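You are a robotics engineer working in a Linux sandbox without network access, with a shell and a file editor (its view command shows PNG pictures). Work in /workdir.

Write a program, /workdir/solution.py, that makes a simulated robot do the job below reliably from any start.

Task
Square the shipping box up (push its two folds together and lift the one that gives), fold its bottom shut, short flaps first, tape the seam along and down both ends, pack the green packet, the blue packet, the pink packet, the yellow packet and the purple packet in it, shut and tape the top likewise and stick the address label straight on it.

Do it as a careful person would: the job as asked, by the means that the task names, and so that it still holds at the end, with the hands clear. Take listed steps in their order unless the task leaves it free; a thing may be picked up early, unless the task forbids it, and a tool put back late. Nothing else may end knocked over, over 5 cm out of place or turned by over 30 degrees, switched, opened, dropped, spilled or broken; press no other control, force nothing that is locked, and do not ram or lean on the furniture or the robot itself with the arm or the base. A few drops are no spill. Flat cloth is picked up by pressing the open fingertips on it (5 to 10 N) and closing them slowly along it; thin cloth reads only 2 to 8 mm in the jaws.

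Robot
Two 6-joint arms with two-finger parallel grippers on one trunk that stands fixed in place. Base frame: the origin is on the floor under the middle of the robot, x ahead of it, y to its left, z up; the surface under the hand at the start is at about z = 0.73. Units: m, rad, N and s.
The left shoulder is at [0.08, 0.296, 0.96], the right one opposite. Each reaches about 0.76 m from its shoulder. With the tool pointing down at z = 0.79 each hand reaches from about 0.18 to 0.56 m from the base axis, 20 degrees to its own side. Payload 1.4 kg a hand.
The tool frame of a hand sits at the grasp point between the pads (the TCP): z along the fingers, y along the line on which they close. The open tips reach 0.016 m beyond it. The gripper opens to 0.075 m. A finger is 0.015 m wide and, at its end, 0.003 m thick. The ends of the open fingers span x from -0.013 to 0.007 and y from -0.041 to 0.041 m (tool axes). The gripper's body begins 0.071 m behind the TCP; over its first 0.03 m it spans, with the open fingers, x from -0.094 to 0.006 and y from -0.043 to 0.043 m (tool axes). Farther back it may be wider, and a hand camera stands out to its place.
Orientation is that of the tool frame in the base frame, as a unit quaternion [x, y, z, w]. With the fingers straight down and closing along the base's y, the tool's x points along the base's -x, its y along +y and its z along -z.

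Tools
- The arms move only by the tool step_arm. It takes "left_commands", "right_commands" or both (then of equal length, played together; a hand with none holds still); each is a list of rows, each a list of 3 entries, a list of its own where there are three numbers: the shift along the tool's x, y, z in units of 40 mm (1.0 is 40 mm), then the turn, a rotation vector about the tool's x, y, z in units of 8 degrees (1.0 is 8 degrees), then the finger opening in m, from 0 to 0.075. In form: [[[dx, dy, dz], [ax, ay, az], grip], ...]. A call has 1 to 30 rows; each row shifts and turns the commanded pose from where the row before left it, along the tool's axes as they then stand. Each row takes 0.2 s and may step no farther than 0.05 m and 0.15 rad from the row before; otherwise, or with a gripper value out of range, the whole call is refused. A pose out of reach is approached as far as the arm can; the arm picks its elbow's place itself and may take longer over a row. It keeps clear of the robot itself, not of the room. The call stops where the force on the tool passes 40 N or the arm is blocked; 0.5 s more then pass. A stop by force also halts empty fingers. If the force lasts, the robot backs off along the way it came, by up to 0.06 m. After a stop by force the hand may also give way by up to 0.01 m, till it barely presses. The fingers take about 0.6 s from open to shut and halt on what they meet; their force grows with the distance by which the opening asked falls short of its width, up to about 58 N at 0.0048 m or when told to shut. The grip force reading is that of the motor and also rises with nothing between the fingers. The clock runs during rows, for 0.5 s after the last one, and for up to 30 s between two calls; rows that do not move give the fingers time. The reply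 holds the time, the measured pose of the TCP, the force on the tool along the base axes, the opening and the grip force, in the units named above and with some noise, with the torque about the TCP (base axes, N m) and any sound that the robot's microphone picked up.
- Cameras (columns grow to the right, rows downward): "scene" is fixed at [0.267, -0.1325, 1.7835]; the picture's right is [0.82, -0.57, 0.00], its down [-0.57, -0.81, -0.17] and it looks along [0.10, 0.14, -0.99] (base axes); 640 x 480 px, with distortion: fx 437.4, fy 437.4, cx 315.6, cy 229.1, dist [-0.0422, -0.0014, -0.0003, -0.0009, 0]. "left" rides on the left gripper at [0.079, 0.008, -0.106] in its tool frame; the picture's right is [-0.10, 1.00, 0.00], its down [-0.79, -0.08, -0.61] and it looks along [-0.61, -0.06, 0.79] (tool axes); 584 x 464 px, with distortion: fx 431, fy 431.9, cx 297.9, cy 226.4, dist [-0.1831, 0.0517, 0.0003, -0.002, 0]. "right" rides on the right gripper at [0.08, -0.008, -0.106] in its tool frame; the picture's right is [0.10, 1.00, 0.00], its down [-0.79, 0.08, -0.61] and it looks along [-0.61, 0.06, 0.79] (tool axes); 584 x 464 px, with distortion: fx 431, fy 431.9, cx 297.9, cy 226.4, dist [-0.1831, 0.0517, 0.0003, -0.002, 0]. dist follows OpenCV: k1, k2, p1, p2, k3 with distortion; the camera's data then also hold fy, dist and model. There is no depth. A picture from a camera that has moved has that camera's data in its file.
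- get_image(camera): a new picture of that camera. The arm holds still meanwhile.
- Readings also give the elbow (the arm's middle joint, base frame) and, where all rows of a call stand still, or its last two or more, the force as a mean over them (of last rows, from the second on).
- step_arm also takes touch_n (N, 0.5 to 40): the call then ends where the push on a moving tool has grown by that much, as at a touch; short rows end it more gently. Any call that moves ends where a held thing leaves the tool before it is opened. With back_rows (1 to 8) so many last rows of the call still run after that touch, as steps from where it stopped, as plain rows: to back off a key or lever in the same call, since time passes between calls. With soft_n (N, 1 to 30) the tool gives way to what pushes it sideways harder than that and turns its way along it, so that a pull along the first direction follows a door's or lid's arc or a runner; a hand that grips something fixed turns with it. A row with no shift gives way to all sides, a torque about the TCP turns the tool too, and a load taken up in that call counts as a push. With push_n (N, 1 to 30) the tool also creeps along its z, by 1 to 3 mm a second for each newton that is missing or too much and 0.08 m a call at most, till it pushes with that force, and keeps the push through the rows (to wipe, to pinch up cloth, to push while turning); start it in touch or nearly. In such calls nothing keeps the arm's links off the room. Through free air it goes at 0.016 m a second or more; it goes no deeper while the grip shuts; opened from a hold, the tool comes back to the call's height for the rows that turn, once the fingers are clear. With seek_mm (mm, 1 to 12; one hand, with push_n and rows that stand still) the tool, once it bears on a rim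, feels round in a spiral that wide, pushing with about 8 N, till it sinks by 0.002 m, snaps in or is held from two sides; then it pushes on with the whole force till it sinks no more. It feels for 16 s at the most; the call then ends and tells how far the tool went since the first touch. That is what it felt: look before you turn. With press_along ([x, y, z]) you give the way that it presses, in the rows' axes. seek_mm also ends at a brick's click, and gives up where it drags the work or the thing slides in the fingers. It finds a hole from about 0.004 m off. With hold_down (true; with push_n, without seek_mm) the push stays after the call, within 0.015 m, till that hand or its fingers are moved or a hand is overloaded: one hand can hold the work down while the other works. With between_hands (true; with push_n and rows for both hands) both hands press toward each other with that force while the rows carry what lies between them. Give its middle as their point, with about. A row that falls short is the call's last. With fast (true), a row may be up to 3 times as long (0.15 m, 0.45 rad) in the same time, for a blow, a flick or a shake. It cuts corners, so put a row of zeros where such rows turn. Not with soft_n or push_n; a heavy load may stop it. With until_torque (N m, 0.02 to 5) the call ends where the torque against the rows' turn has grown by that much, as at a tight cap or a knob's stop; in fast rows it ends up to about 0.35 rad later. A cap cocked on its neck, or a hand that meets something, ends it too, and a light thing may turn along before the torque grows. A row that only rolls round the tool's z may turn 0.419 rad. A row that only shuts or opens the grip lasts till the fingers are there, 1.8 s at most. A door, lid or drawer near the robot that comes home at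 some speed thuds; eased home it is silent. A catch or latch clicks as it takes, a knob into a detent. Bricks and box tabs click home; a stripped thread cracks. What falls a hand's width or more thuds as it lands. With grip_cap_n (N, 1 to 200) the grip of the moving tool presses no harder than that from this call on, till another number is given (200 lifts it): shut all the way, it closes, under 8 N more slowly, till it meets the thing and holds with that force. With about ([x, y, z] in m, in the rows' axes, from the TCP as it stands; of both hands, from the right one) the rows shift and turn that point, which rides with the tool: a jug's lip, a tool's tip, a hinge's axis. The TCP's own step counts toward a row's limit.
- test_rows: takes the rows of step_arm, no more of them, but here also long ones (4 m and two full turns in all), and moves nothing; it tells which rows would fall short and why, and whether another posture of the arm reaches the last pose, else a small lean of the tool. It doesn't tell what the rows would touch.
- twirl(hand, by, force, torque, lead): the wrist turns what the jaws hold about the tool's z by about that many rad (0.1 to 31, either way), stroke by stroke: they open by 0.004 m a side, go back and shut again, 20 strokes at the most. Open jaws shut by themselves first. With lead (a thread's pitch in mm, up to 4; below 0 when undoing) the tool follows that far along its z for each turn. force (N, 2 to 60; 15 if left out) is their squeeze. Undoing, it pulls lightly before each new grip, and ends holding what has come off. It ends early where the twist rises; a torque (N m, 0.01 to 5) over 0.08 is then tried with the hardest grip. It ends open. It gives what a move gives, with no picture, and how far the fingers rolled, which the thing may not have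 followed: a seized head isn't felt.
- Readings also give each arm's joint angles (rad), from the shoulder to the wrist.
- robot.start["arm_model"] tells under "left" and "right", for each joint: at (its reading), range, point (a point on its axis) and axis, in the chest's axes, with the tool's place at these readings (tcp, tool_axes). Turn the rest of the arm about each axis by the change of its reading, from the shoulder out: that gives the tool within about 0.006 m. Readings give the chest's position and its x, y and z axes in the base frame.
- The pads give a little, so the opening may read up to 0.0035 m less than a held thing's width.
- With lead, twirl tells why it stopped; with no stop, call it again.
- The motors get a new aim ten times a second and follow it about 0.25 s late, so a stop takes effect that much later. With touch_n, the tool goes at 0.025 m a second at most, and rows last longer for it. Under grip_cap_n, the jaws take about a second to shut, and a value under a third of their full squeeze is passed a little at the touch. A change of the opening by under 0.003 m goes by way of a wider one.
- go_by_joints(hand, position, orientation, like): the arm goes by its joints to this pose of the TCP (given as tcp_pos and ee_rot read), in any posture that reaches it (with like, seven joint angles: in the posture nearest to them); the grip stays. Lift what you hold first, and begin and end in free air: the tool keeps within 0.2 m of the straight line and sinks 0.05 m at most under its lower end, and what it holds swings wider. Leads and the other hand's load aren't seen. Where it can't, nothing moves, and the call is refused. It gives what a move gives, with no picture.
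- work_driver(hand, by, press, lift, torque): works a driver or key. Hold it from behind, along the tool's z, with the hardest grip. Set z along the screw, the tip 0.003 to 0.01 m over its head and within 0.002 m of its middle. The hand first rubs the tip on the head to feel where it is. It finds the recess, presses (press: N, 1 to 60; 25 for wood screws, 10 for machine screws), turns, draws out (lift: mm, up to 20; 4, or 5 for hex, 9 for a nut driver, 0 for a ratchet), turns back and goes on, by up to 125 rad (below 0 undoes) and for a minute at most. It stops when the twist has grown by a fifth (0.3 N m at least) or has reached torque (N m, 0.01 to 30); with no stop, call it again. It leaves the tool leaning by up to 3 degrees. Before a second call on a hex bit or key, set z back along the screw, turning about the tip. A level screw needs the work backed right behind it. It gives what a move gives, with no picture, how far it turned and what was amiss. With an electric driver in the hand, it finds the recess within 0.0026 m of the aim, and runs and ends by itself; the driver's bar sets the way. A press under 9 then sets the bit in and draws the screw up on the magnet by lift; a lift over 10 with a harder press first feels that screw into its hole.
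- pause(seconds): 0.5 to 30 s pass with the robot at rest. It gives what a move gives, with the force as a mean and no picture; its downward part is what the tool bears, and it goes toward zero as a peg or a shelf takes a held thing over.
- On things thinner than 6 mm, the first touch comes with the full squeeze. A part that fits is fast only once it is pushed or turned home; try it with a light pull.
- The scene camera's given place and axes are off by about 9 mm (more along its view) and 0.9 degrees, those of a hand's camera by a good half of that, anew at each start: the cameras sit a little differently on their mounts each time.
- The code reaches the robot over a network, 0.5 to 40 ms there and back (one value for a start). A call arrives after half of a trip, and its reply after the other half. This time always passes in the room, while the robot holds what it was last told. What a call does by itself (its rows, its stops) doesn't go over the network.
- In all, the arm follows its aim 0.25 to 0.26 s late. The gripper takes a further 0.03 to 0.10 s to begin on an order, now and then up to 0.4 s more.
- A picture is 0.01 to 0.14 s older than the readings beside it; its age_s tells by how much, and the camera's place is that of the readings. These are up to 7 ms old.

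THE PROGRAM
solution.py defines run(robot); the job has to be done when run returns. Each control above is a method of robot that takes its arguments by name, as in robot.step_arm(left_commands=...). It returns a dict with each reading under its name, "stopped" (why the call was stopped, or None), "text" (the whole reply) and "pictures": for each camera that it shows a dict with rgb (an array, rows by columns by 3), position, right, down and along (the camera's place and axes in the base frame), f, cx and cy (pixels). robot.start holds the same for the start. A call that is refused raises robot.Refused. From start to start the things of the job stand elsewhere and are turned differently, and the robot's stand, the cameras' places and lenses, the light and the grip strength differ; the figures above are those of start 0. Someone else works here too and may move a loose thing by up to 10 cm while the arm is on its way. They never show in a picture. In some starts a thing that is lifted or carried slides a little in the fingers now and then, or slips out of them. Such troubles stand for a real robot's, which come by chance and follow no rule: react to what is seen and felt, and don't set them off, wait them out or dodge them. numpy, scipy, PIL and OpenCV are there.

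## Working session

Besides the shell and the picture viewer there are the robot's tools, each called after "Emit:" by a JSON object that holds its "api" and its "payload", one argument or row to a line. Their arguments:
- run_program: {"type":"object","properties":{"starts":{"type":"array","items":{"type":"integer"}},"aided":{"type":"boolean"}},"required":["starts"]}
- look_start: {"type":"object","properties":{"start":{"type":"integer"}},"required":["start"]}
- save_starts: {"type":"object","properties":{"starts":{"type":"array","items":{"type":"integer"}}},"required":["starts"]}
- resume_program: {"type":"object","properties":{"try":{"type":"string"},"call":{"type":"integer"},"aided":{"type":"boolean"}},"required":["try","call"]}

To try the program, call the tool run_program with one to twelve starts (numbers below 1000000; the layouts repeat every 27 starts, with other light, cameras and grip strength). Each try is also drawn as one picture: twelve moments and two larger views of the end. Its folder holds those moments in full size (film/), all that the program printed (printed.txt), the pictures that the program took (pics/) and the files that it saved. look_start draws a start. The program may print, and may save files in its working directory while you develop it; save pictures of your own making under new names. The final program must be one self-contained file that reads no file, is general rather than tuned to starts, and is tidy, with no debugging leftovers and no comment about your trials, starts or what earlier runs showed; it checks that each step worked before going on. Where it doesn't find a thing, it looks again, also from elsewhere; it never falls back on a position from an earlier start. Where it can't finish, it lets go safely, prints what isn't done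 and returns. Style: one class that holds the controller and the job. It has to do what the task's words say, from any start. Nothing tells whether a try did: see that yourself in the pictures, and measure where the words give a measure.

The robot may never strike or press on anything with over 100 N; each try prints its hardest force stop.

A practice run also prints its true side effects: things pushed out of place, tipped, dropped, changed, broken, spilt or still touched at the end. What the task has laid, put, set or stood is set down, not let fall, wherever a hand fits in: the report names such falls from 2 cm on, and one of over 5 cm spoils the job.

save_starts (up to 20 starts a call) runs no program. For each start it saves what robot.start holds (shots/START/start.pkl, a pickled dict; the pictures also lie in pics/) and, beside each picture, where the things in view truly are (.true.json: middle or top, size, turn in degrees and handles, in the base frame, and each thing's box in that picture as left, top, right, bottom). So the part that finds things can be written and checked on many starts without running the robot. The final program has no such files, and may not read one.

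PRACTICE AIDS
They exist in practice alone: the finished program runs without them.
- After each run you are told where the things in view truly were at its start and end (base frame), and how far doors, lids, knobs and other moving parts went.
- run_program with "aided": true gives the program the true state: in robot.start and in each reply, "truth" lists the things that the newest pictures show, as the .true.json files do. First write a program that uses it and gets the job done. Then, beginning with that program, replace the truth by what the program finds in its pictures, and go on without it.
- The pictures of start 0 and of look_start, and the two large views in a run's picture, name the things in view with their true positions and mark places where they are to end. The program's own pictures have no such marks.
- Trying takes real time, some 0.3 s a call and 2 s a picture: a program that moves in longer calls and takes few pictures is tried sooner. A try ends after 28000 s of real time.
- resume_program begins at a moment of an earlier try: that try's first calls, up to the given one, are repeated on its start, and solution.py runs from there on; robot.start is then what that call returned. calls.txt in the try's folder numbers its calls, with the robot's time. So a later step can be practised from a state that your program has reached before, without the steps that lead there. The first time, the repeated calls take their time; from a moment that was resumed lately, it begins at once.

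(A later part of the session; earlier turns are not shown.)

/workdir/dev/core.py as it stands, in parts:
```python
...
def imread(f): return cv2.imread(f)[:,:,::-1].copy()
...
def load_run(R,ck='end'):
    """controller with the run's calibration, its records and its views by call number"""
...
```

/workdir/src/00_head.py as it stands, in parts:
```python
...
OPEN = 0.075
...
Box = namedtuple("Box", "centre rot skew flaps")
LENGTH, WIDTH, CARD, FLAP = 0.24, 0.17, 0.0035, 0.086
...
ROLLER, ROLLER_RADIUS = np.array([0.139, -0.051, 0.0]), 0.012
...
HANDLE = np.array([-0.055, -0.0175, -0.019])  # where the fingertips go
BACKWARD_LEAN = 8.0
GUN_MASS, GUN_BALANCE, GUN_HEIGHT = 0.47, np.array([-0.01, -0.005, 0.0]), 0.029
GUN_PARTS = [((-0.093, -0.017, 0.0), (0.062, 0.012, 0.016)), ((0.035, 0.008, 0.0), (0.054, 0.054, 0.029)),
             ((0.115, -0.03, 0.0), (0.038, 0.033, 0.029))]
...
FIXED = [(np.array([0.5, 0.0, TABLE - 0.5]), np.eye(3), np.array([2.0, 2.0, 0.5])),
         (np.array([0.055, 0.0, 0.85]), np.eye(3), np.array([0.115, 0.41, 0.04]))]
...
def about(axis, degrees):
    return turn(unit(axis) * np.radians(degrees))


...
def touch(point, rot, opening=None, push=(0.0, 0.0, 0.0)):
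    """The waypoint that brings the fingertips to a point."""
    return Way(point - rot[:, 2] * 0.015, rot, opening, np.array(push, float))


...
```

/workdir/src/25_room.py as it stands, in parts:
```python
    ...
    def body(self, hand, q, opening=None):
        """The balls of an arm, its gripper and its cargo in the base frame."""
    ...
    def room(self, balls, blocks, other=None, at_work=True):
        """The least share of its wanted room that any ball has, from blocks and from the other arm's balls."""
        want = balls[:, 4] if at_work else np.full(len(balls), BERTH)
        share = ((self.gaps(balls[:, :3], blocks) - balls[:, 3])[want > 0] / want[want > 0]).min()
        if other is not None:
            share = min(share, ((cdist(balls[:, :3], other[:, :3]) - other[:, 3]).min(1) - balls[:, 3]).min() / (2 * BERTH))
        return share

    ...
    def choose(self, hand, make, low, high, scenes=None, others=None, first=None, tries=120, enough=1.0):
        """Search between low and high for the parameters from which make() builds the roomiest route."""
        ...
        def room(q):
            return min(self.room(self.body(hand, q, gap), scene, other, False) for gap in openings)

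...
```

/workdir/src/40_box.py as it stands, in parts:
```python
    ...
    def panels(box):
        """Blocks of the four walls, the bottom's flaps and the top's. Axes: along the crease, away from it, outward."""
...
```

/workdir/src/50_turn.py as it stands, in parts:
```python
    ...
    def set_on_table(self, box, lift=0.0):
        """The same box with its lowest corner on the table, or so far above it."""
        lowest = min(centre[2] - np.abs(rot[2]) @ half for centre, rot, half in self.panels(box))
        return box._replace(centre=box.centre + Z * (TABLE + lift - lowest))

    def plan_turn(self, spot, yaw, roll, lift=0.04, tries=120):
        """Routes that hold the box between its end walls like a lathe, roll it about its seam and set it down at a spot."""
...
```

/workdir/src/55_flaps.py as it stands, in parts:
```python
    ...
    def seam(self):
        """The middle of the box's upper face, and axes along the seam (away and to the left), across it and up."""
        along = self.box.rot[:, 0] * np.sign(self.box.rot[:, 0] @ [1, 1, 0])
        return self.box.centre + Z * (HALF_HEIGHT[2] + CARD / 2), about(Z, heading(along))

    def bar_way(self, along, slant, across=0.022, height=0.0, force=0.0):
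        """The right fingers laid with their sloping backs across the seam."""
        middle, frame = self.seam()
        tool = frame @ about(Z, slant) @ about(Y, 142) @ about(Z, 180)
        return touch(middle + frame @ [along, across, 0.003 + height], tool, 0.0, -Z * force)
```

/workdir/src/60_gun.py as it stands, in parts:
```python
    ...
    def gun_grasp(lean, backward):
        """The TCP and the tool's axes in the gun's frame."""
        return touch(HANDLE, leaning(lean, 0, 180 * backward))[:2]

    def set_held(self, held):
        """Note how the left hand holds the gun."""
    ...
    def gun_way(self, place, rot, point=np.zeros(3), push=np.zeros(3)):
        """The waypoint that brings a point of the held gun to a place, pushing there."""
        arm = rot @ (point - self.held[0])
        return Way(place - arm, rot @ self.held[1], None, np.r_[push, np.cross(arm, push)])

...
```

```bash
cd /workdir; cut -c1-260 runs/034_start9/log.txt; cut -c1-200 runs/034_start2/log.txt
```

```text
#1 2.6 |l [0.267 0.395 1.072] e[-2.6 -2.   0.3] 0.3d F[ 0.9  0.5 -1. ] g74.9/0 |r [ 0.267 -0.401  1.076] e[-0.8 -0.3  2.2] 0.6d F[ 0.9 -0.2 -1.3] g75.0/0  
#2 BOX [0.415 0.1   0.735] a [0.   1.   0.02] h [ 1. -0. -0.] skew 2.0 [[0, 0, 0, 0], [0, 0, 0, 0]] err 0.4
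#2 park 1.5 [ 20.     0.02   0.   -30.  ]
#3 4.8 |l [0.417 0.379 0.822] e[-1.4 -1.7 -2. ] 0.5d F[ 0.2  0.2 -0.2] g49.9/0  
#4 6.4 |l [0.416 0.38  0.752] e[-2.3 -1.2 -2.5] 0.8d F[0.2 0.  0.2] g49.9/0  
#5 8.1 |l [0.415 0.38  0.751] e[-2.4 -0.9 -3.1] 0.6d F[-0.3 -0.1  0.9] g21.4/60  
#6 9.6 |l [0.415 0.38  0.801] e[-0.1 -1.4 -0. ] 0.7d F[0.2 0.1 0.8] g21.4/60  
#7 12.0 |l [0.416 0.642 0.806] e[-1.6  0.3  4.8] 0.8d F[ 0.6 -0.3 -1.5] g21.4/60  
#8 13.3 |l [0.416 0.644 0.764] e[-1.5  1.3  1.3] 0.6d F[ 0.7 -0.1 -1.1] g21.4/60  
#9 14.7 |l [0.416 0.644 0.752] e[-1.5  1.6  3.1] 0.3d F[ 0.8  0.  -1.8] g21.4/60  
#10 15.6 |l [0.416 0.644 0.751] e[-2.3  0.9  0.5] 0.1d F[ 0.4 -0.1 -1.1] g21.4/59  
#11 18.0 |l [0.417 0.642 0.751] e[-0.9 -0.5  0.6] 0.2d F[ 0.3  0.1 -0.9] g49.7/0  
#12 19.5 |l [0.419 0.643 0.816] e[ 1.  -0.1 -3.9] 0.4d F[-0.2  0.1  1.9] g49.7/0  
#13 23.8 |l [0.379 0.264 0.782] e[-2.  -1.3 -2.4] 0.3d F[-0.5  0.1  2.2] g0.0/42  
#14 27.6 |r [0.379 0.051 0.787] e[-2.2  1.2  3.5] 0.2d F[ 0.5  0.7 -1.1] g0.1/45  
#15 28.5 |l [0.378 0.264 0.761] e[-2.8 -0.8 -1.6] 0.3d F[-0.1  0.1 -0. ] g0.0/41 |r [0.376 0.051 0.761] e[-4.7  1.  -0.5] 0.4d F[ 0.2 -0.3  0.1] g0.1/45  
#16 29.6 |l [0.376 0.265 0.756] e[-5.3 -0.2  2.7] 0.8d F[ 1.3 -0.1 -7.9] g0.0/42 |r [0.377 0.049 0.758] e[-4.5 -0.5  5.8] 0.5d F[ 1.   1.6 -6.1] g0.1/44  
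#17 32.2 |l [0.368 0.347 0.756] e[ 6.5 -8.2  2.9] 2.8d F[-1.1  2.  -3.6] g0.0/41 |r [0.372 0.129 0.759] e[ 10.9 -10.7   6.6] 2.2d F[-0.5  3.8 -7.4] g0.1/45  
#18 33.3 |l [0.363 0.353 0.785] e[ 1.9 -2.1  0.2] 1.0d F[-0.3  0.7  1.3] g0.0/41 |r [0.365 0.137 0.781] e[ 3.3 -2.8 -2.3] 1.1d F[-0.3  0.4  0.9] g0.1/44  
#19 BOX [0.41  0.178 0.737] a [-0.01  1.   -0.  ] h [1.   0.01 0.  ] skew 2.0 [[0, 0, 0, 0], [0, 0, 0, 0]] err 0.5
#20 35.0 |l [0.406 0.402 0.774] e[1.  0.3 0.8] 0.3d F[-0.   0.1  0.3] g0.0/41  
#21 37.6 |r [ 0.408 -0.047  0.771] e[ 1.  -1.2 -1.7] 0.3d F[-0.2 -0.2  1.1] g0.1/45  
#22 39.7 |l [0.402 0.402 0.745] e[-2.9  0.5 -0.3] 0.2d F[-0.1 -0.6 -2.4] g0.0/41 |r [ 0.399 -0.051  0.745] e[-7.8 -4.7  0.7] 1.7d F[ 2.5  3.5 -6.9] g0.1/45  
#23 42.0 |l [0.404 0.389 0.747] e[-0.9 -3.3  2. ] 0.7d F[-0.  -4.7 -0.5] g0.0/41 |r [ 0.407 -0.034  0.754] e[0.5 3.5 2.9] 0.7d F[ 0.8  5.4 -1.4] g0.1/45  
#23 level [0.0016 0.0085] [np.float64(0.0037265041624964246), np.float64(0.011446759140083529)] 0.4089884014582122
#24 43.4 |l [0.404 0.388 0.774] e[-0.6 -4.5 -0.8] 1.0d F[-0.3 -5.9  1.1] g0.0/41 |r [ 0.407 -0.034  0.777] e[ 0.1  2.8 -0.1] 0.4d F[-0.1  6.   1.2] g0.1/45  
#25 44.7 |l [0.405 0.386 0.777] e[ 0.6 -6.   2.2] 1.2d F[  0.1 -10.6   0.8] g0.0/41 |r [ 0.406 -0.033  0.777] e[-0.8  4.   0.2] 0.6d F[-0.1 10.7  1.3] g0.1/45  
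#26 47.1 |l [0.403 0.38  0.783] e[ -1.4 -12.2   8.3] 2.6d F[  0.6 -23.3   0.1] g0.0/41 |r [ 0.406 -0.026  0.783] e[-1.  11.2  6.1] 1.7d F[-1.  23.6  3. ] g0.1/45  
#26 BOX [0.409 0.178 0.768] a [-0.02  0.99  0.15] h [ 1.    0.02 -0.  ] skew 19.6 [[0, 0, 0, 0], [0, 0, 0, 0]] err 0.9
#27 50.2 |l [0.395 0.371 0.805] e[-10.4   1.7  -0.4] 2.2d F[  2.1 -12.7  -1.1] g0.0/41 |r [ 0.423 -0.018  0.835] e[16.4 15.3 19. ] 5.5d F[-2.1  7.7  0.4] g0.1/45  
#27 BOX [0.414 0.178 0.806] a [-0.09  0.97  0.24] h [1.   0.09 0.  ] skew 44.9 [[0, 0, 0, 0], [0, 0, 0, 0]] err 0.6
#27 span 0.4056162394163119 0.376515105220868
#28 53.6 |l [0.408 0.251 0.875] e[ 1.3 -0.1 -1.8] 0.3d F[-0.2 -3.6  1.6] g0.0/41 |r [0.408 0.065 0.914] e[ 1.9 -3.5  1.2] 0.3d F[ 0.7  6.2 -3.4] g0.1/43  
#28 BOX [0.412 0.157 0.882] a [-0.02  0.83  0.55] h [ 1.    0.02 -0.  ] skew 135.0 [[0, 0, 0, 0], [0, 0, 0, 0]] err 0.6
#29 62.1  
#29 BOX [0.413 0.158 0.882] a [-0.02  0.83  0.55] h [ 1.    0.02 -0.  ] skew 135.0 [[0, 0, 0, 0], [0, 0, 0, 0]] err 0.8
#30 65.7 |l [0.405 0.322 0.77 ] e[-0.5  0.5  0.1] 0.2d F[0.1 0.2 0.3] g0.0/41 |r [ 0.407 -0.001  0.957] e[-0.2 -0.3  0.5] 0.3d F[ 0.1 -0.1  0.1] g0.1/45  
#31 BOX [0.408 0.155 0.819] a [-0.02  1.    0.  ] h [1.   0.02 0.  ] skew 91.8 [[0, 0, 0, 0], [0, 0, 0, 0]] err 0.6
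#31 MARK squared
#31 l 1.44 [ 0. 20. 35.  0. 20. 35.]
#31 r 0.32 [-120.129   25.695    3.461   21.346]
#32 72.2 |l [0.399 0.314 0.826] e[-1.7 -1.  -0.6] 0.9d F[0.  0.6 0.6] g0.0/41  
#32 Traceback (most recent call last):
  File "solution.py", line 1039, in run
    try: main(d)
         ~~~~^^^
  File "solution.py", line 1125, in main
    d.turn_box(st,l,r); b=true_box(d); d.mark('stood')
    ~~~~~~~~~~^^^^^^^^
  File "solution.py", line 830, in turn_box
    self.travel(hand, choice.path[0], choice.route[0].opening)
    ~~~~~~~~~~~^^^^^^^^^^^^^^^^^^^^^^^^^^^^^^^^^^^^^^^^^^^^^^^
  File "solution.py", line 477, in travel
    raise RuntimeError("no free way for the %s arm" % hand)
RuntimeError: no free way for the right arm

#32 MARK end
#1 2.0 |l [0.266 0.397 1.071] e[-1.1 -0.9  1.4] 0.6d F[ 0.3 -0.  -0.2] g74.9/0 |r [ 0.265 -0.401  1.073] e[-0.1  1.3  0.2] 0.2d F[ 0.3 -0.1 -0.3] g74.9/0  
#3 5.4 |l [0.391 0.456 0.93 ] e[-1.   0.2 -2.8] 0.7d F[-0.2 -1.   1.6] g74.9/0  
#5 BOX [0.485 0.164 0.737] a [ 0.09  1.   -0.  ] h [ 1.   -0.09 -0.  ] skew 2.0 [[0, 0, 0, 0], [0, 0, 0, 0]] err 0.6
#5 park -inf None
#5 Traceback (most recent call last):
  File "solution.py", line 1039, in run
    try: main(d)
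         ~~~~^^^
  File "solution.py", line 1115, in main
    o,F=d.flat_frame(b); d.park_gun(o[1]+0.19)
                         ~~~~~~~~~~^^^^^^^^^^^
  File "solution.py", line 979, in park_gun
    self.gun_lean, self.gun_rest = choice.values[0], pose(*choice.values[1:])
                                   ~~~~~~~~~~~~~^^^
TypeError: 'NoneType' object is not subscriptable

#5 MARK end
```

View /workdir/runs/034_start9/film.png

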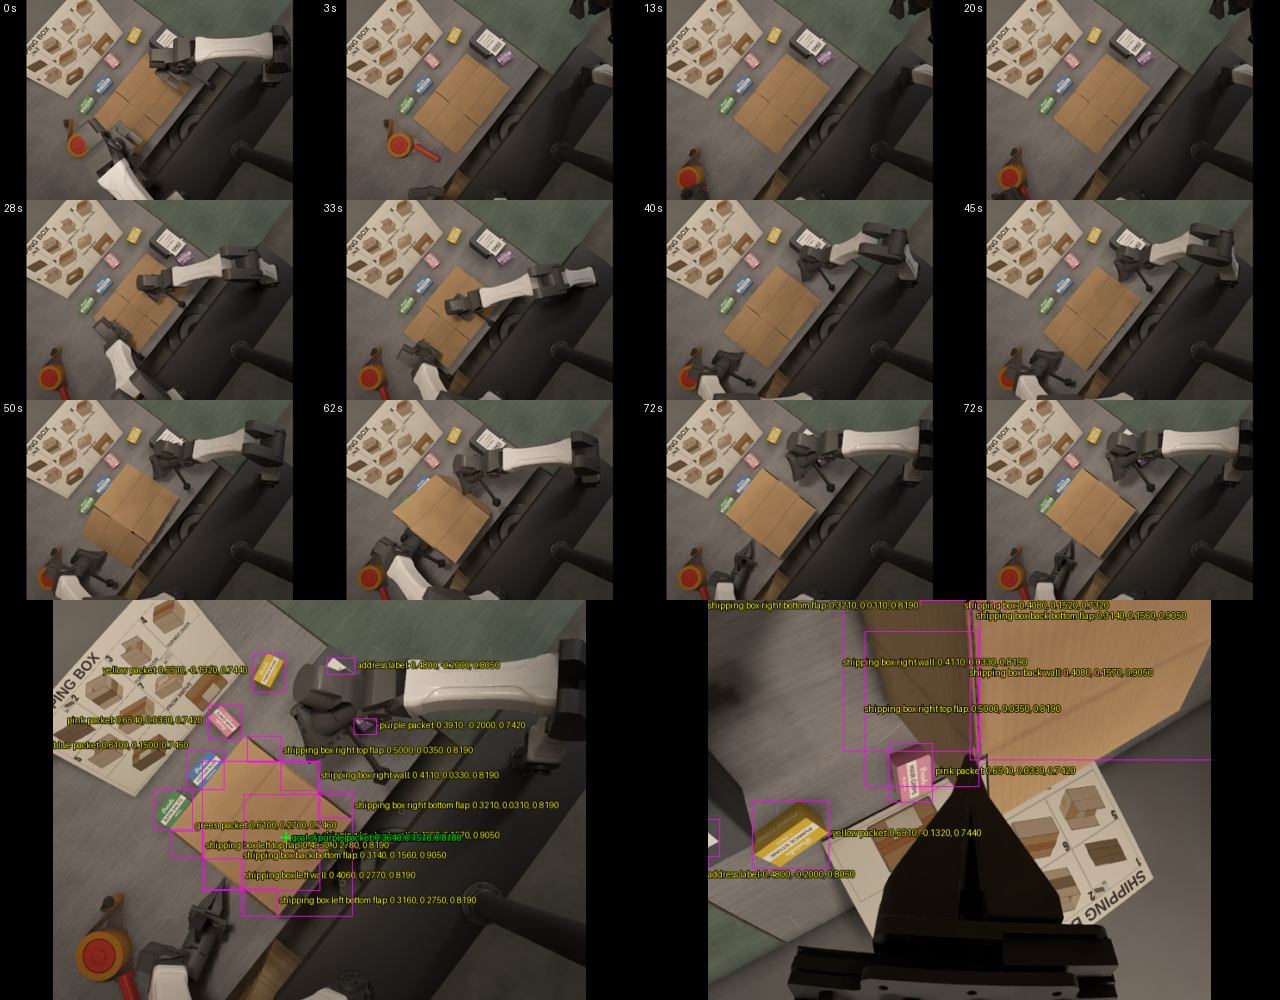

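```bash
cd /workdir; cat > /tmp/t1.py <<'E'
import sys,time; sys.path.insert(0,'/workdir/dev')
from core import *
b,rec,V=load_run('runs/034_start9','squared')
b.box=Box(*b.box[1:])
print(b.box.centre, b.things.keys())
box0=b.box
def why(hand,c,states):
    lo,hi=b.chain[hand]['range'].T
    for way,q,s in zip(c.route,c.path,states):
        balls=b.body(hand,q,way.opening); out=[]
        for name,blocks in [('fixed',FIXED),('box',b.panels(s))]+list(b.things.items()):
            r=b.room(balls,tuple(np.array(p) for p in zip(*blocks)))
            if r<1.2: out.append('%s %.2f'%(name,r))
        print('  ',q.round(2),'jl %.2f'%(np.minimum(q-lo,hi-q).min()/0.12),out)
print(b.chain['right']['range'])
for y in (0.12,0.16,0.20,0.24):
  for x in (0.36,0.41):
    b.box=box0._replace(centre=np.r_[x,y,box0.centre[2]])
    t=time.time(); st,l,r=b.plan_turn((x,y),88,90); print(x,y,'%.2f %.2f'%(l.score,r.score),r.values,'%.1fs'%(time.time()-t))
    if y==0.16 and r.path: why('right',r,st)
E
python3 /tmp/t1.py
```

```text
[0.4082 0.1547 0.8189] dict_keys(['green packet', 'blue packet', 'pink packet', 'yellow packet', 'purple packet', 'address label', 'feeder', 'gun'])
[[-2.5831  3.0194]
 [-1.5359  2.0595]
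 [ 0.0349  3.0543]
 [-1.5359  1.5359]
 [ 0.0349  3.1067]
 [-2.0595  2.0595]]
0.36 0.12 1.45 1.03 [-159.598    25.4891    1.4187    6.0208] 2.8s
0.41 0.12 1.45 0.27 [153.2971  20.262  -11.2463 -50.    ] 2.6s
0.36 0.16 1.45 1.15 [-146.2832   23.6364    9.0114   16.4964] 1.2s
   [ 0.6   0.51  2.54 -0.98  0.89 -0.96] jl 4.31 ['address label 1.15']
   [ 0.67  0.54  2.48 -0.98  0.95 -0.92] jl 4.60 []
   [ 0.67  0.37  2.47 -0.8   0.95 -0.92] jl 4.86 []
   [ 0.59  0.29  2.35 -0.56  0.75 -0.73] jl 5.87 []
   [ 0.53  0.3   2.26 -0.48  0.59 -0.49] jl 4.65 []
   [ 0.49  0.36  2.23 -0.62  0.48 -0.15] jl 3.70 []
   [ 0.47  0.39  2.12 -0.43  0.42  0.01] jl 3.23 []
   [ 0.45  0.49  2.02 -0.33  0.35  0.17] jl 2.61 []
   [ 0.44  0.62  1.94 -0.31  0.26  0.36] jl 1.90 []
   [ 0.44  0.73  1.96 -0.44  0.26  0.36] jl 1.90 []
   [ 0.39  0.7   1.96 -0.25  0.22  0.19] jl 1.56 []
0.41 0.16 1.44 0.65 [137.7629  11.9586  -6.6998 -44.9931] 2.9s
   [ 0.35  0.88  1.8  -0.3   0.27 -0.02] jl 1.94 ['purple packet 0.65', 'address label 0.79']
   [ 0.4   0.91  1.78 -0.44  0.31  0.11] jl 2.27 []
   [ 0.4   0.8   1.79 -0.33  0.31  0.11] jl 2.27 []
   [ 0.39  0.8   1.89 -0.82  0.3   0.73] jl 2.21 []
   [ 0.38  0.8   1.97 -1.14  0.38  1.21] jl 2.88 []
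   [ 0.39  0.76  2.07 -1.23  0.5   1.5 ] jl 2.56 []
   [ 0.43  0.64  2.26 -1.2   0.77  1.69] jl 2.78 []
   [ 0.5   0.49  2.38 -0.99  1.03  1.83] jl 1.92 []
   [ 0.58  0.35  2.37 -0.62  1.27  1.98] jl 0.69 ['box 1.08']
   [ 0.58  0.51  2.39 -0.8   1.27  1.98] jl 0.69 ['box 1.05']
   [ 0.51  0.48  2.44 -0.81  1.21  1.94] jl 0.99 []
0.36 0.2 1.44 1.42 [-172.9217   23.3384    4.2382   15.4448] 1.4s
0.41 0.2 1.44 1.04 [168.1123  13.8967  16.406   -8.8143] 1.2s
0.36 0.24 1.43 1.50 [-146.5053   22.3962   14.6182   14.0791] 1.3s
0.41 0.24 1.43 1.06 [-149.2392    8.8135    4.1574   22.618 ] 0.4s
```

```bash
cd /workdir; ls -t v | head -70; ls runs; cat dev/e7.py dev/mont.py
```

```text
a.png
m.png
m2.png
b.png
scenes2.png
scenes1.png
scenes0.png
003_start2
004_start9
005_start16
005_start3
005_start9
006_start16
006_start2
006_start7
006_start9
007_start9
008_start9
009_start9
010_start9
011_start9
012_start9
013_start9
014_start9
015_start9
016_start9
017_start9
018_start9
019_start9
020_start9
021_start9
022_start9
023_start9
024_start9
025_start9
026_start9
027_start9
028_start9
029_start9
030_start9
031_start2
031_start9
032_start9
033_start2
033_start9
034_start2
034_start9
def main(d):
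    d.swing(left=PARK,right=PARK); d.tell()
    c,G=np.array([0.474,0.409,0.759]),about(Z,10)
    take_gun(d,c,G,tool(20,0)); d.move(0.05,left=gun_way(d,c+Z*0.06,G))
    c2=np.array([0.42,0.40,0.759]); G2=about(Z,110)
    d.move(0.1,left=gun_way(d,c2+Z*0.06+Y*0.08,G2)); lay_gun(d,c2+Y*0.08,G2); d.tell('left'); d.say(d.T.get('red tape gun'))
    c,G=(c2+Y*0.08,G2) if DRY else gun_truth(d)
    take_gun(d,c,G,tool(10,0,-Y)); d.move(0.05,left=gun_way(d,c+Z*0.12,G)); d.tell('left'); d.say(d.T.get('red tape gun'),gun_pose(d))
    t=about(Z,70)@X; S=np.array([0.38,0.05,0.7375])
    W=lambda s,z,a,f=0,pull=0:gun_way(d,S+t*s+Z*(z+0.012),gun_axes(t,a),ROLLER,-Z*f+t*pull)
    d.move(0.1,left=gun_way(d,np.array([0.38,0.42,0.97]),G))
    d.reach(0.15,left=W(0.1,0.12,-20)); d.move(left=W(0,0.03,-20))
    v=vantage(d,'right',S+t*0.05+Z*0.03,np.array([-0.15,1,-0.7]),0.27); d.reach(right=v); d.tell('right','scene'); d.say(d.T.get('red tape gun'),gun_pose(d))
    d.mark('ready')
    d.move(0.02,left=[W(0,0,-20),W(0,0,-20,5)]); d.tell('right')
    for s in (0.02,0.05,0.1):
        d.move(0.03,left=W(s,0,-20,5)); d.tell('right'); c,G=gun_pose(d); d.say('roller',c+G@ROLLER-S-t*s)
    d.move(0.03,left=[W(0.1,0,-20,0),W(0.13,0.03,-20,0)]); d.tell('right','scene')
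    d.move(0.03,left=[W(0.15,0.06,-20,0)]); d.tell('right','scene')
import sys
from PIL import Image, ImageDraw
def mont(files,out,cols=3,scale=1.0,crop=None):
    ims=[Image.open(f).convert('RGB') for f in files]
    if crop: ims=[i.crop(crop) for i in ims]
    w=int(max(i.width for i in ims)*scale);h=int(max(i.height for i in ims)*scale)
    cols=min(cols,len(ims))
    W=Image.new('RGB',(w*cols,h*((len(ims)+cols-1)//cols)))
    for k,im in enumerate(ims):
        im=im.resize((int(im.width*scale),int(im.height*scale)),Image.LANCZOS)
        ImageDraw.Draw(im).text((3,3),files[k].split('/')[-1],fill=(255,255,0))
        W.paste(im,((k%cols)*w,(k//cols)*h))
    W.save(out)
if __name__=='__main__':
    a=sys.argv[1:]; cols=int(a[0]); scale=float(a[1]); crop=None
    if ',' in a[2]: crop=tuple(map(int,a[2].split(','))); a=a[1:]
    mont(a[2:],'/workdir/v/m.png',cols,scale,crop)
```

```bash
cd /workdir; cat > /tmp/t2.py <<'E'
import sys; sys.path.insert(0,'/workdir/dev')
from core import *
import os
# rank hand views by how much of the card they show
res=[]
for f in glob.glob('runs/*/v*_left.png')+glob.glob('runs/*/v*_right.png')+glob.glob('shots/*/pics/000_left.png')+glob.glob('shots/*/pics/000_right.png'):
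    im=cv2.imread(f); h=cv2.cvtColor(im,cv2.COLOR_BGR2HSV); m=(h[...,2]>150)&(h[...,1]<60)
    res.append((m.mean(),f))
res.sort(reverse=True)
for r in res[:12]: print(r)
E
python3 /tmp/t2.py
```

```text
(np.float64(0.16255314123760037), 'runs/006_start16/v0025_right.png')
(np.float64(0.13733319555975437), 'runs/006_start7/v0018_left.png')
(np.float64(0.13374985238545112), 'runs/006_start9/v0014_left.png')
(np.float64(0.12255328885214926), 'runs/011_start9/v0022_right.png')
(np.float64(0.11508399267831837), 'runs/006_start2/v0025_right.png')
(np.float64(0.11289929735474728), 'runs/006_start16/v0018_left.png')
(np.float64(0.10184665800661313), 'runs/006_start16/v0006_left.png')
(np.float64(0.09870246811525744), 'runs/006_start16/v0031_right.png')
(np.float64(0.09526304912612187), 'runs/006_start9/v0006_left.png')
(np.float64(0.0944733112895607), 'runs/006_start16/v0010_left.png')
(np.float64(0.09427772201228153), 'runs/010_start9/v0023_right.png')
(np.float64(0.0920671941426547), 'shots/3/pics/000_right.png')
```

```bash
cd /workdir; python3 dev/mont.py 2 1.25 runs/006_start16/v0025_right.png runs/006_start9/v0014_left.png runs/011_start9/v0022_right.png runs/006_start16/v0018_left.png
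```

```text
(no output)
```

View /workdir/v/m.png

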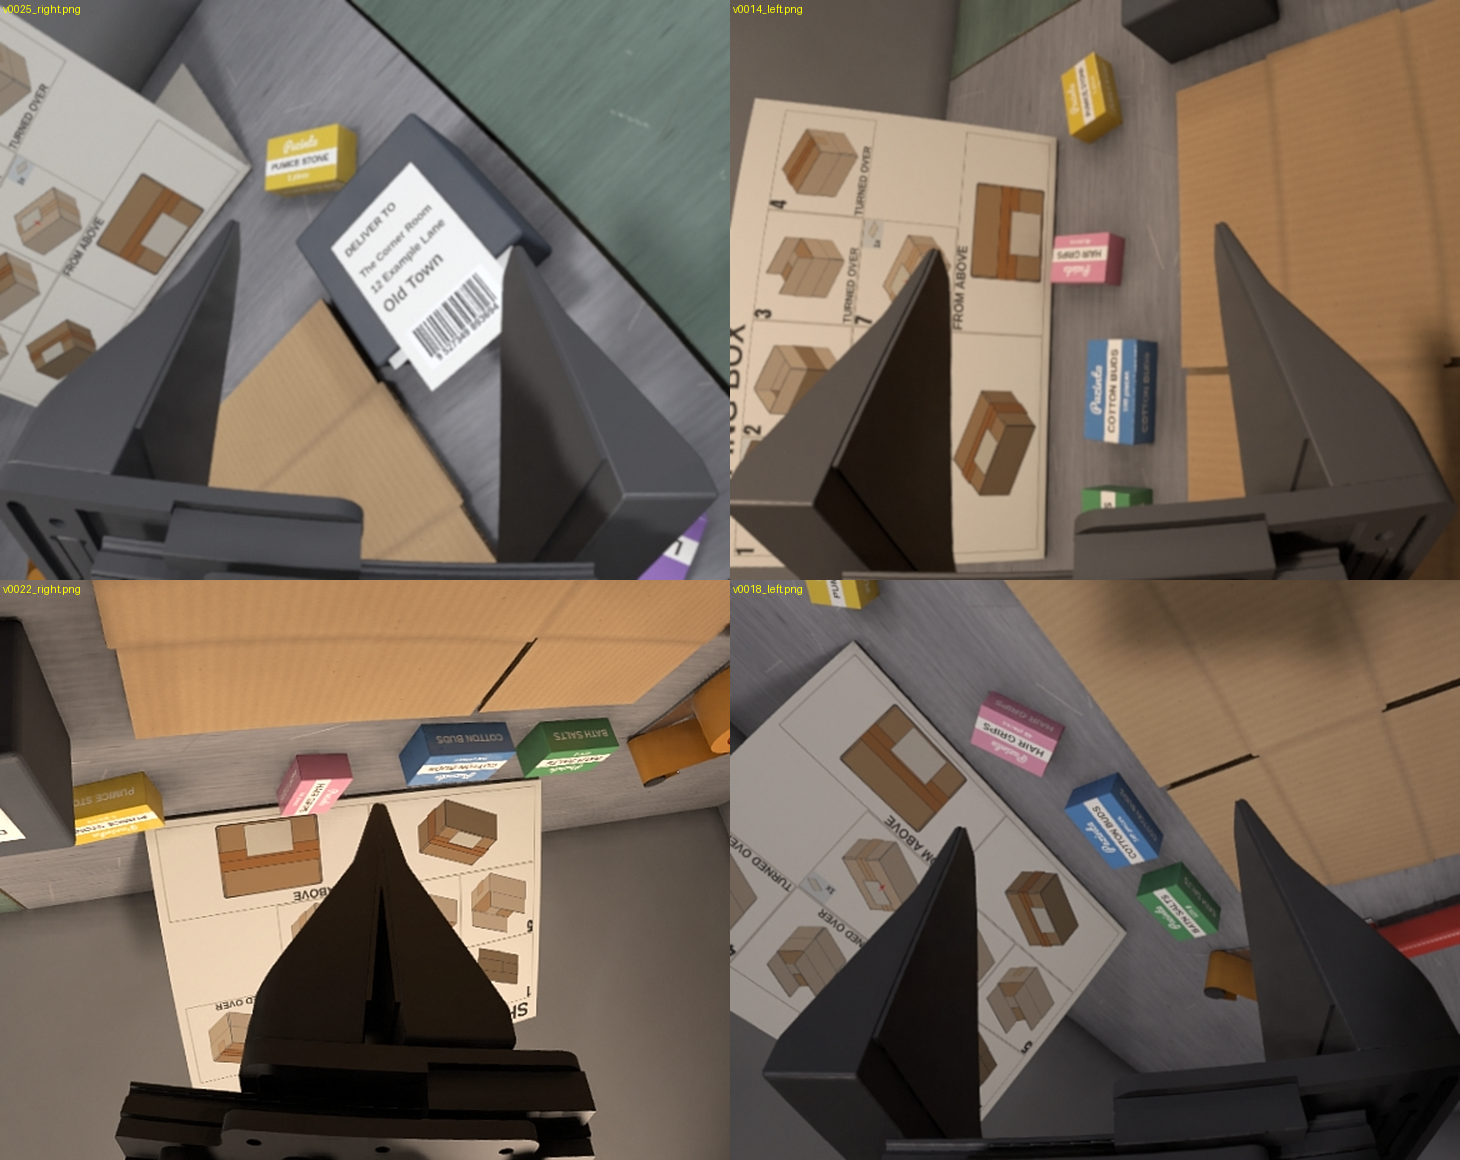

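```bash
cd /workdir
python3 - <<'E'
import re
s=open('src/55_flaps.py').read()
i=s.index('    def bar_way')
s=s[:i]+'''    def press_way(self, along, slant, pitch, across=0.0, height=0.0, force=0.0):
        """The open right fingers astride the seam, a tip on each long flap."""
        middle, frame = self.seam()
        tool = frame @ about(Z, slant) @ about(Y, 90 + pitch) @ about(Z, 180)
        return touch(middle + frame @ [along, across, 0.004 + height], tool, OPEN, -Z * force)

    def press_route(self, angles, along, slant, pitch):
        """The leading fingertip follows the right long flap through its angles, then the hand settles astride the seam."""
        lead = OPEN / 2 * np.cos(np.radians(slant))
        route = []
        for k, angle in enumerate(np.radians(angles)):
            across, height = 0.07 * np.sin(angle) - WIDTH / 2 - 0.008 * np.cos(angle), 0.07 * np.cos(angle)
            route.append(self.press_way(along, slant, pitch, across - lead - (0 if k else 0.025), height))
        return route + [self.press_way(along, slant, pitch, -0.008, 0.025), self.press_way(along, slant, pitch, force=3)]
'''
open('src/55_flaps.py','w').write(s)
open('src/65_tape.py','w').write('''
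    # ---------------------------------------------------------------- taping

    def roller_way(self, along, height, tilt, normal=0.0, force=0.0):
        """The gun, nose down and tilted, with its roller on a point of the box; the surface's normal is turned from upright."""
        middle, frame = self.seam()
        outward = frame @ about(Y, normal) @ Z
        rot = frame @ about(Y, -tilt) @ np.column_stack([-Z, -X, Y])
        return self.gun_way(middle + frame @ [along, 0, height] + outward * ROLLER_RADIUS, rot, ROLLER, -outward * force)

    def tape_route(self, first, middle, last, force=0.0):
        end = LENGTH / 2 + CARD
        return [self.roller_way(-end - 0.025, -TAIL, first, -90), self.roller_way(-end, -TAIL, first, -90, force),
                self.roller_way(-end, -0.004, first, -90, force), self.roller_way(-end, 0, first, -45, force),
                self.roller_way(-end + 0.025, 0, first, 0, force), self.roller_way(0.06, 0, middle, 0, force),
                self.roller_way(end - 0.004, 0, last, 0, force), self.roller_way(end, 0, last, 45, force),
                self.roller_way(end, -0.004, last, 90, force), self.roller_way(end, -TAIL, last, 90, force)]
''')
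s=open('src/00_head.py').read()
s=s.replace("BACKWARD_LEAN = 8.0\n","BACKWARD_LEAN = 8.0\nTAIL = 0.055  # how far the tape goes down the end walls\n")
open('src/00_head.py','w').write(s)
E
cat > /tmp/t3.py <<'E'
import sys,time; sys.path.insert(0,'/workdir/dev')
from core import *
b,rec,V=load_run('runs/034_start9','squared')
def why(hand,c,scn=None,others=None):
    lo,hi=b.chain[hand]['range'].T
    for k,(way,q) in enumerate(zip(c.route,c.path)):
        balls=b.body(hand,q,way.opening); out=[]
        for name,blocks in [('fixed',FIXED),('box',b.panels(b.box))]+list(b.things.items()):
            r=b.room(balls,tuple(np.array(p) for p in zip(*blocks)))
            if r<1.2: out.append('%s %.2f'%(name,r))
        print('  ',q.round(2),'jl %.2f'%(np.minimum(q-lo,hi-q).min()/0.12),out)
del b.things['gun']; b.set_held(b.gun_grasp(BACKWARD_LEAN,True)); b.grip['left']=0.022
for x,y in ((0.37,0.08),(0.37,0.16),(0.42,0.08),(0.42,0.16),(0.47,0.12)):
  for phi in (40,50,60,70):
    fl=np.array([[90.]*4,[0]*4])
    b.box=b.set_on_table(Box(np.array([x,y,0]),about(Z,phi)@about(X,180),90,fl))
    t=time.time()
    g=b.choose('left',b.tape_route,[-15,-45,-48],[15,-10,-42],tries=30)
    if g.path is None or len(g.path)<10: print(x,y,phi,'gun fails'); continue
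    bodies=np.vstack([b.body('left',g.path[k]) for k in (0,1,2,4)])
    p=b.choose('right',lambda *a:[b.press_way(*a)],[-0.02,20,35],[0.08,60,75],others=[bodies],tries=60)
    bodies=np.vstack([b.body('left',g.path[k]) for k in (5,7,9)])
    h=b.choose('right',lambda *a:[b.press_way(*a)],[-0.09,0,35],[-0.03,60,75],others=[bodies],tries=60)
    print(x,y,phi,'gun %.2f'%g.score,g.values.round(0),'press %.2f'%p.score,None if p.values is None else p.values.round(2),'hold %.2f'%h.score,None if h.values is None else h.values.round(2),'%.1fs'%(time.time()-t))
    if (x,y,phi)==(0.42,0.16,50): why('left',g)
E
python3 /tmp/t3.py
```

```text
0.37 0.08 40 gun 1.50 [  0. -28. -45.] press -inf None hold -inf None 0.4s
0.37 0.08 50 gun 1.50 [  0. -28. -45.] press 0.70 [ 0.05 59.33 52.3 ] hold 1.35 [-0.06 58.3  53.8 ] 0.2s
0.37 0.08 60 gun 1.50 [  0. -28. -45.] press 0.18 [ 0.01 60.   49.71] hold 1.50 [-0.08 54.54 61.2 ] 0.2s
0.37 0.08 70 gun 1.50 [  0. -28. -45.] press -0.10 [-0.02 49.93 39.56] hold 1.05 [-0.08 41.8  69.21] 0.2s
0.37 0.16 40 gun 1.50 [  0. -28. -45.] press -inf None hold -inf None 0.4s
0.37 0.16 50 gun 1.50 [  0. -28. -45.] press -inf None hold -inf None 0.4s
0.37 0.16 60 gun 1.50 [ -5. -20. -46.] press 0.26 [-0.   59.86 50.91] hold 1.24 [-0.07 59.79 56.8 ] 0.3s
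0.37 0.16 70 gun 1.50 [ -9. -18. -42.] press -0.00 [-0.01 42.31 60.27] hold 1.04 [-0.06 42.03 49.56] 0.3s
0.42 0.08 40 gun 1.50 [  0. -28. -45.] press -inf None hold -inf None 0.3s
0.42 0.08 50 gun 1.50 [  0. -28. -45.] press 0.52 [ 0.02 57.56 50.63] hold 1.25 [-0.05 54.06 49.78] 0.2s
0.42 0.08 60 gun 1.50 [  0. -28. -45.] press -0.04 [ 0.   52.78 47.45] hold 1.11 [-0.05 57.78 54.2 ] 0.2s
0.42 0.08 70 gun 1.50 [  0. -28. -45.] press -0.31 [-0.02 45.89 41.42] hold 1.09 [-0.06 30.   55.  ] 0.3s
0.42 0.16 40 gun 1.50 [  0. -28. -45.] press -inf None hold -inf None 0.5s
0.42 0.16 50 gun 1.50 [  0. -28. -45.] press 0.40 [ 0.01 59.64 50.02] hold 0.81 [-0.07 60.   68.99] 0.4s
   [ 1.04 -0.46  2.5  -0.35  1.92  0.07] jl 4.62 []
   [ 0.92 -0.5   2.52 -0.34  1.82  0.05] jl 4.47 []
   [ 0.92 -0.52  2.33 -0.12  1.81  0.05] jl 6.06 []
   [ 0.91 -0.52  2.28 -0.07  1.8   0.05] jl 6.46 []
   [ 0.75 -0.54  2.27 -0.06  1.64  0.02] jl 6.50 []
   [-0.21  0.01  1.91 -0.15  0.63  0.31] jl 4.94 []
   [-0.38  0.45  1.51 -0.14  0.42  0.55] jl 3.21 []
   [-0.39  0.49  1.46 -0.12  0.41  0.54] jl 3.11 []
   [-0.4   0.51  1.47 -0.16  0.4   0.53] jl 3.08 []
   [-0.4   0.57  1.6  -0.34  0.4   0.53] jl 3.08 []
0.42 0.16 60 gun 1.50 [  0. -28. -45.] press -0.01 [-0.01 48.73 45.52] hold 1.44 [-0.08 51.04 62.31] 0.3s
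0.42 0.16 70 gun 1.50 [  0. -28. -45.] press -inf None hold 1.43 [-0.09 50.2  63.8 ] 0.4s
0.47 0.12 40 gun 1.50 [  0. -28. -45.] press -inf None hold -inf None 0.5s
0.47 0.12 50 gun 1.50 [  0. -28. -45.] press -inf None hold 1.05 [-0.04 56.35 50.13] 0.3s
0.47 0.12 60 gun 1.50 [  0. -28. -45.] press -0.05 [-0.02 42.51 47.1 ] hold 1.50 [-0.07 50.34 57.51] 0.3s
0.47 0.12 70 gun 1.50 [  0. -28. -45.] press -0.52 [-0.02 34.26 45.92] hold 1.16 [-0.07 32.38 64.78] 0.3s
```

```bash
cd /workdir; cat > /tmp/t3.py <<'E'
import sys,time; sys.path.insert(0,'/workdir/dev')
from core import *
b,rec,V=load_run('runs/034_start9','squared')
del b.things['gun']; b.set_held(b.gun_grasp(BACKWARD_LEAN,True)); b.grip['left']=0.022
b.things={}
def bar(along,slant,across=0.018):
    middle,frame=b.seam(); tool=frame@about(Z,slant)@about(Y,142)@about(Z,180)
    return [touch(middle+frame@[along,across,0.004],tool,0.0)]
f=lambda c:'%5.2f %-18s'%(c.score,'' if c.values is None else c.values.round(2))
for x,y in ((0.37,0.02),(0.37,0.08),(0.37,0.14),(0.43,0.02),(0.43,0.08),(0.43,0.14)):
  for phi in (0,15,30,40,50):
    fl=np.array([[90.]*4,[0]*4])
    b.box=b.set_on_table(Box(np.array([x,y,0]),about(Z,phi)@about(X,180),90,fl))
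    g=b.choose('left',b.tape_route,[-15,-45,-48],[15,-10,-42],tries=30)
    if g.path is None or len(g.path)<10: print(x,y,phi,'gun fails'); continue
    bodies=np.vstack([b.body('left',g.path[k]) for k in (0,1,2,4)])
    p=b.choose('right',lambda *a:[b.press_way(*a)],[-0.02,20,35],[0.08,60,75],others=[bodies],tries=40)
    r=b.choose('right',bar,[-0.02,50],[0.08,110],others=[bodies],tries=40)
    print(x,y,'%2d'%phi,'gun %.2f'%g.score,'press',f(p),'bar',f(r),g.path[0].round(1),g.path[-1].round(1))
E
python3 /tmp/t3.py
```

```text
0.37 0.02 0 gun fails
0.37 0.02 15 gun 1.50 press  -inf                    bar  1.08 [ 0.02 92.64]      [ 1.2 -0.6  2.6 -0.3  1.4 -0. ] [0.1 1.  0.9 0.  0.3 0.5]
0.37 0.02 30 gun 1.50 press  -inf                    bar  1.08 [ 0.07 85.11]      [ 1.3 -0.3  2.4 -0.4  1.9  0.1] [ 0.   0.6  1.5 -0.4  0.5  0.6]
0.37 0.02 40 gun 1.50 press  0.60 [ 0.02 60.   62.87] bar  1.01 [ 0.01 85.8 ]      [ 1.4 -0.2  2.3 -0.4  2.1  0.1] [-0.1  0.5  1.8 -0.5  0.6  0.6]
0.37 0.02 50 gun 1.50 press  0.18 [-0.   60.   59.63] bar  0.33 [-0.02 60.49]      [ 1.4  0.   2.1 -0.4  2.3  0.1] [-0.1  0.3  2.1 -0.6  0.7  0.7]
0.37 0.08 0 gun fails
0.37 0.08 15 gun 1.42 press  -inf                    bar  1.01 [ 0.02 94.7 ]      [ 1.  -0.9  2.6 -0.1  1.3 -0. ] [0.  1.  0.8 0.3 0.2 0.2]
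0.37 0.08 30 gun 1.50 press  -inf                    bar  1.18 [ 0.01 93.58]      [ 1.3 -0.6  2.6 -0.3  1.8  0. ] [-0.1  0.6  1.5 -0.2  0.3  0.5]
0.37 0.08 40 gun 1.50 press  -inf                    bar  1.00 [ 0.02 83.09]      [ 1.3 -0.4  2.5 -0.4  2.   0.1] [-0.2  0.5  1.7 -0.4  0.4  0.6]
0.37 0.08 50 gun 1.50 press  0.31 [-0.   59.77 67.31] bar  0.81 [-0.02 81.51]      [ 1.3 -0.2  2.3 -0.4  2.2  0.1] [-0.3  0.3  2.  -0.6  0.5  0.6]
0.37 0.14 0 gun fails
0.37 0.14 15 gun fails
0.37 0.14 30 gun 1.50 press  -inf                    bar  1.30 [ 0.   91.33]      [ 1.1 -0.9  2.7 -0.1  1.7  0. ] [-0.2  0.7  1.3  0.1  0.2  0.3]
0.37 0.14 40 gun 1.50 press  -inf                    bar  1.14 [-0.01 86.42]      [ 1.2 -0.7  2.6 -0.2  1.9  0.1] [-0.3  0.5  1.6 -0.2  0.3  0.4]
0.37 0.14 50 gun 1.50 press  -inf                    bar  0.80 [ 0.02 66.51]      [ 1.3 -0.5  2.5 -0.3  2.2  0.1] [-0.4  0.4  1.9 -0.4  0.4  0.5]
0.43 0.02 0 gun fails
0.43 0.02 15 gun fails
0.43 0.02 30 gun 1.50 press  -inf                    bar  1.03 [ 0.02 83.54]      [ 1.1 -0.2  2.4 -0.4  1.7  0. ] [ 0.   0.9  1.1 -0.2  0.5  0.6]
0.43 0.02 40 gun 1.50 press  0.72 [ 0.03 60.   56.47] bar  0.82 [-0.02 82.38]      [ 1.2 -0.1  2.2 -0.5  1.9  0.1] [-0.   0.7  1.5 -0.4  0.6  0.6]
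0.43 0.02 50 gun 1.50 press  0.09 [-0.01 47.7  49.45] bar  0.07 [-0.02 59.48]      [ 1.2  0.1  2.1 -0.4  2.1  0.1] [-0.1  0.5  1.8 -0.6  0.7  0.7]
0.43 0.08 0 gun fails
0.43 0.08 15 gun fails
0.43 0.08 30 gun 1.50 press  -inf                    bar  1.04 [ 0.01 86.82]      [ 1.  -0.5  2.5 -0.4  1.5  0. ] [-0.1  0.9  1.  -0.   0.4  0.5]
0.43 0.08 40 gun 1.50 press  -inf                    bar  0.86 [ 0.01 75.2 ]      [ 1.1 -0.3  2.4 -0.4  1.8  0.1] [-0.2  0.7  1.4 -0.3  0.5  0.6]
0.43 0.08 50 gun 1.50 press  0.42 [ 0.01 58.44 55.09] bar  0.34 [-0.   62.72]      [ 1.1 -0.1  2.3 -0.4  2.   0.1] [-0.2  0.5  1.7 -0.5  0.6  0.6]
0.43 0.14 0 gun fails
0.43 0.14 15 gun fails
0.43 0.14 30 gun 1.50 press  -inf                    bar  0.82 [ 0.01 79.69]      [ 0.8 -0.7  2.6 -0.2  1.3 -0. ] [-0.2  1.   0.8  0.2  0.3  0.3]
0.43 0.14 40 gun 1.50 press  -inf                    bar  0.92 [ 0.01 71.28]      [ 1.  -0.5  2.5 -0.3  1.7  0. ] [-0.3  0.8  1.3 -0.2  0.3  0.5]
0.43 0.14 50 gun 1.50 press  0.02 [ 0.02 60.   40.77] bar  0.44 [-0.01 62.02]      [ 1.  -0.4  2.4 -0.4  1.9  0.1] [-0.4  0.6  1.6 -0.4  0.4  0.6]
```

```bash
cd /workdir; sed -i 's/tool = frame @ about(Z, slant) @ about(Y, 90 + pitch) @ about(Z, 180)/tool = frame @ about(Z, slant) @ about(Y, 90 + pitch)/' src/55_flaps.py; sed -i 's/\[-0.02,20,35\],\[0.08,60,75\]/[-0.02,0,45],[0.08,58,85]/; s/for phi in (0,15,30,40,50)/for phi in (15,25,35,45)/; s/(0.43,0.14))/(0.43,0.14),(0.47,0.08))/' /tmp/t3.py; python3 /tmp/t3.py
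```

```text
0.37 0.02 15 gun 1.50 press  1.50 [ 0.07 43.38 52.24] bar  1.07 [-0.01 89.27]      [ 1.2 -0.6  2.6 -0.3  1.4 -0. ] [0.1 1.  0.9 0.  0.3 0.5]
0.37 0.02 25 gun 1.50 press  1.11 [ 0.06 48.98 46.53] bar  1.19 [ 0.06 93.52]      [ 1.3 -0.4  2.5 -0.4  1.7  0. ] [ 0.   0.7  1.3 -0.3  0.4  0.6]
0.37 0.02 35 gun 1.50 press  0.81 [ 0.04 57.91 45.  ] bar  1.04 [ 0.05 88.37]      [ 1.4 -0.2  2.4 -0.4  2.   0.1] [-0.   0.5  1.7 -0.4  0.5  0.6]
0.37 0.02 45 gun 1.50 press  0.19 [-0.02 58.   45.  ] bar  0.71 [-0.02 84.59]      [ 1.4 -0.1  2.2 -0.4  2.2  0.1] [-0.1  0.4  1.9 -0.6  0.6  0.7]
0.37 0.08 15 gun 1.42 press  1.50 [ 0.07 54.92 59.06] bar  0.99 [ 0.01 95.17]      [ 1.  -0.9  2.6 -0.1  1.3 -0. ] [0.  1.  0.8 0.3 0.2 0.2]
0.37 0.08 25 gun 1.50 press  1.30 [ 0.06 46.01 47.28] bar  1.08 [ 0.05 85.05]      [ 1.2 -0.7  2.6 -0.2  1.6  0. ] [-0.1  0.7  1.3 -0.1  0.3  0.4]
0.37 0.08 35 gun 1.50 press  1.06 [ 0.03 58.   45.  ] bar  0.94 [ 0.07 79.5 ]      [ 1.3 -0.5  2.5 -0.3  1.9  0.1] [-0.2  0.6  1.6 -0.3  0.4  0.5]
0.37 0.08 45 gun 1.50 press  0.38 [ 0.07 58.   45.  ] bar  0.92 [ 0.01 81.33]      [ 1.3 -0.3  2.4 -0.4  2.1  0.1] [-0.2  0.4  1.9 -0.5  0.5  0.6]
0.37 0.14 15 gun fails
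0.37 0.14 25 gun 1.31 press  1.12 [ 0.02 45.51 45.  ] bar  1.11 [ 0.02 94.53]      [ 1.  -1.   2.7  0.   1.5  0. ] [-0.2  0.8  1.1  0.3  0.2  0.2]
0.37 0.14 35 gun 1.50 press  1.02 [ 0.08 43.35 45.16] bar  1.08 [ 0.03 83.75]      [ 1.2 -0.8  2.6 -0.1  1.8  0.1] [-0.3  0.6  1.5 -0.1  0.3  0.4]
0.37 0.14 45 gun 1.50 press  0.72 [ 0.01 57.21 45.  ] bar  1.01 [-0.01 82.52]      [ 1.3 -0.6  2.6 -0.3  2.1  0.1] [-0.4  0.5  1.8 -0.3  0.4  0.5]
0.43 0.02 15 gun fails
0.43 0.02 25 gun 1.50 press  1.13 [ 0.08 58.   45.42] bar  1.27 [ 0.01 90.49]      [ 1.1 -0.3  2.4 -0.4  1.5  0. ] [0.  1.  0.8 0.  0.4 0.5]
0.43 0.02 35 gun 1.50 press  0.43 [ 0.04 58.   45.  ] bar  0.85 [ 0.05 68.89]      [ 1.2 -0.2  2.3 -0.5  1.8  0. ] [-0.   0.8  1.3 -0.3  0.5  0.6]
0.43 0.02 45 gun 1.50 press -0.23 [-0. 58. 45.]      bar  0.46 [-0.02 69.17]      [ 1.2 -0.   2.1 -0.5  2.   0.1] [-0.1  0.6  1.6 -0.5  0.6  0.7]
0.43 0.08 15 gun fails
0.43 0.08 25 gun 1.50 press  1.23 [ 0.08 49.67 45.  ] bar  1.16 [-0.02 94.84]      [ 0.8 -0.5  2.5 -0.3  1.3  0.1] [-0.1  1.   0.8  0.1  0.3  0.4]
0.43 0.08 35 gun 1.50 press  0.80 [ 0.03 58.   45.  ] bar  1.00 [-0.02 83.86]      [ 1.  -0.4  2.5 -0.4  1.7  0. ] [-0.1  0.8  1.2 -0.2  0.4  0.5]
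0.43 0.08 45 gun 1.50 press  0.01 [-0.01 50.09 45.42] bar  0.64 [ 0.01 64.02]      [ 1.1 -0.2  2.3 -0.4  1.9  0.1] [-0.2  0.6  1.6 -0.4  0.5  0.6]
0.43 0.14 15 gun fails
0.43 0.14 25 gun fails
0.43 0.14 35 gun 1.50 press  0.28 [ 0.07 31.58 45.  ] bar  -inf                    [ 0.9 -0.6  2.6 -0.3  1.5  0. ] [-0.2  0.9  1.1 -0.   0.3  0.4]
0.43 0.14 45 gun 1.50 press  0.32 [ 0.01 50.69 45.39] bar  0.76 [-0.   66.76]      [ 1.  -0.5  2.5 -0.4  1.8  0.1] [-0.3  0.7  1.4 -0.3  0.4  0.5]
0.47 0.08 15 gun fails
0.47 0.08 25 gun fails
0.47 0.08 35 gun 1.50 press  0.35 [-0.   47.46 45.43] bar  0.90 [ 0.01 71.89]      [ 0.9 -0.3  2.4 -0.4  1.5  0. ] [-0.1  1.   0.8 -0.   0.4  0.6]
0.47 0.08 45 gun 1.50 press -0.34 [-0.02 40.52 45.  ] bar  0.42 [-0.01 61.57]      [ 1.  -0.1  2.3 -0.5  1.8  0. ] [-0.2  0.8  1.3 -0.3  0.5  0.6]
```

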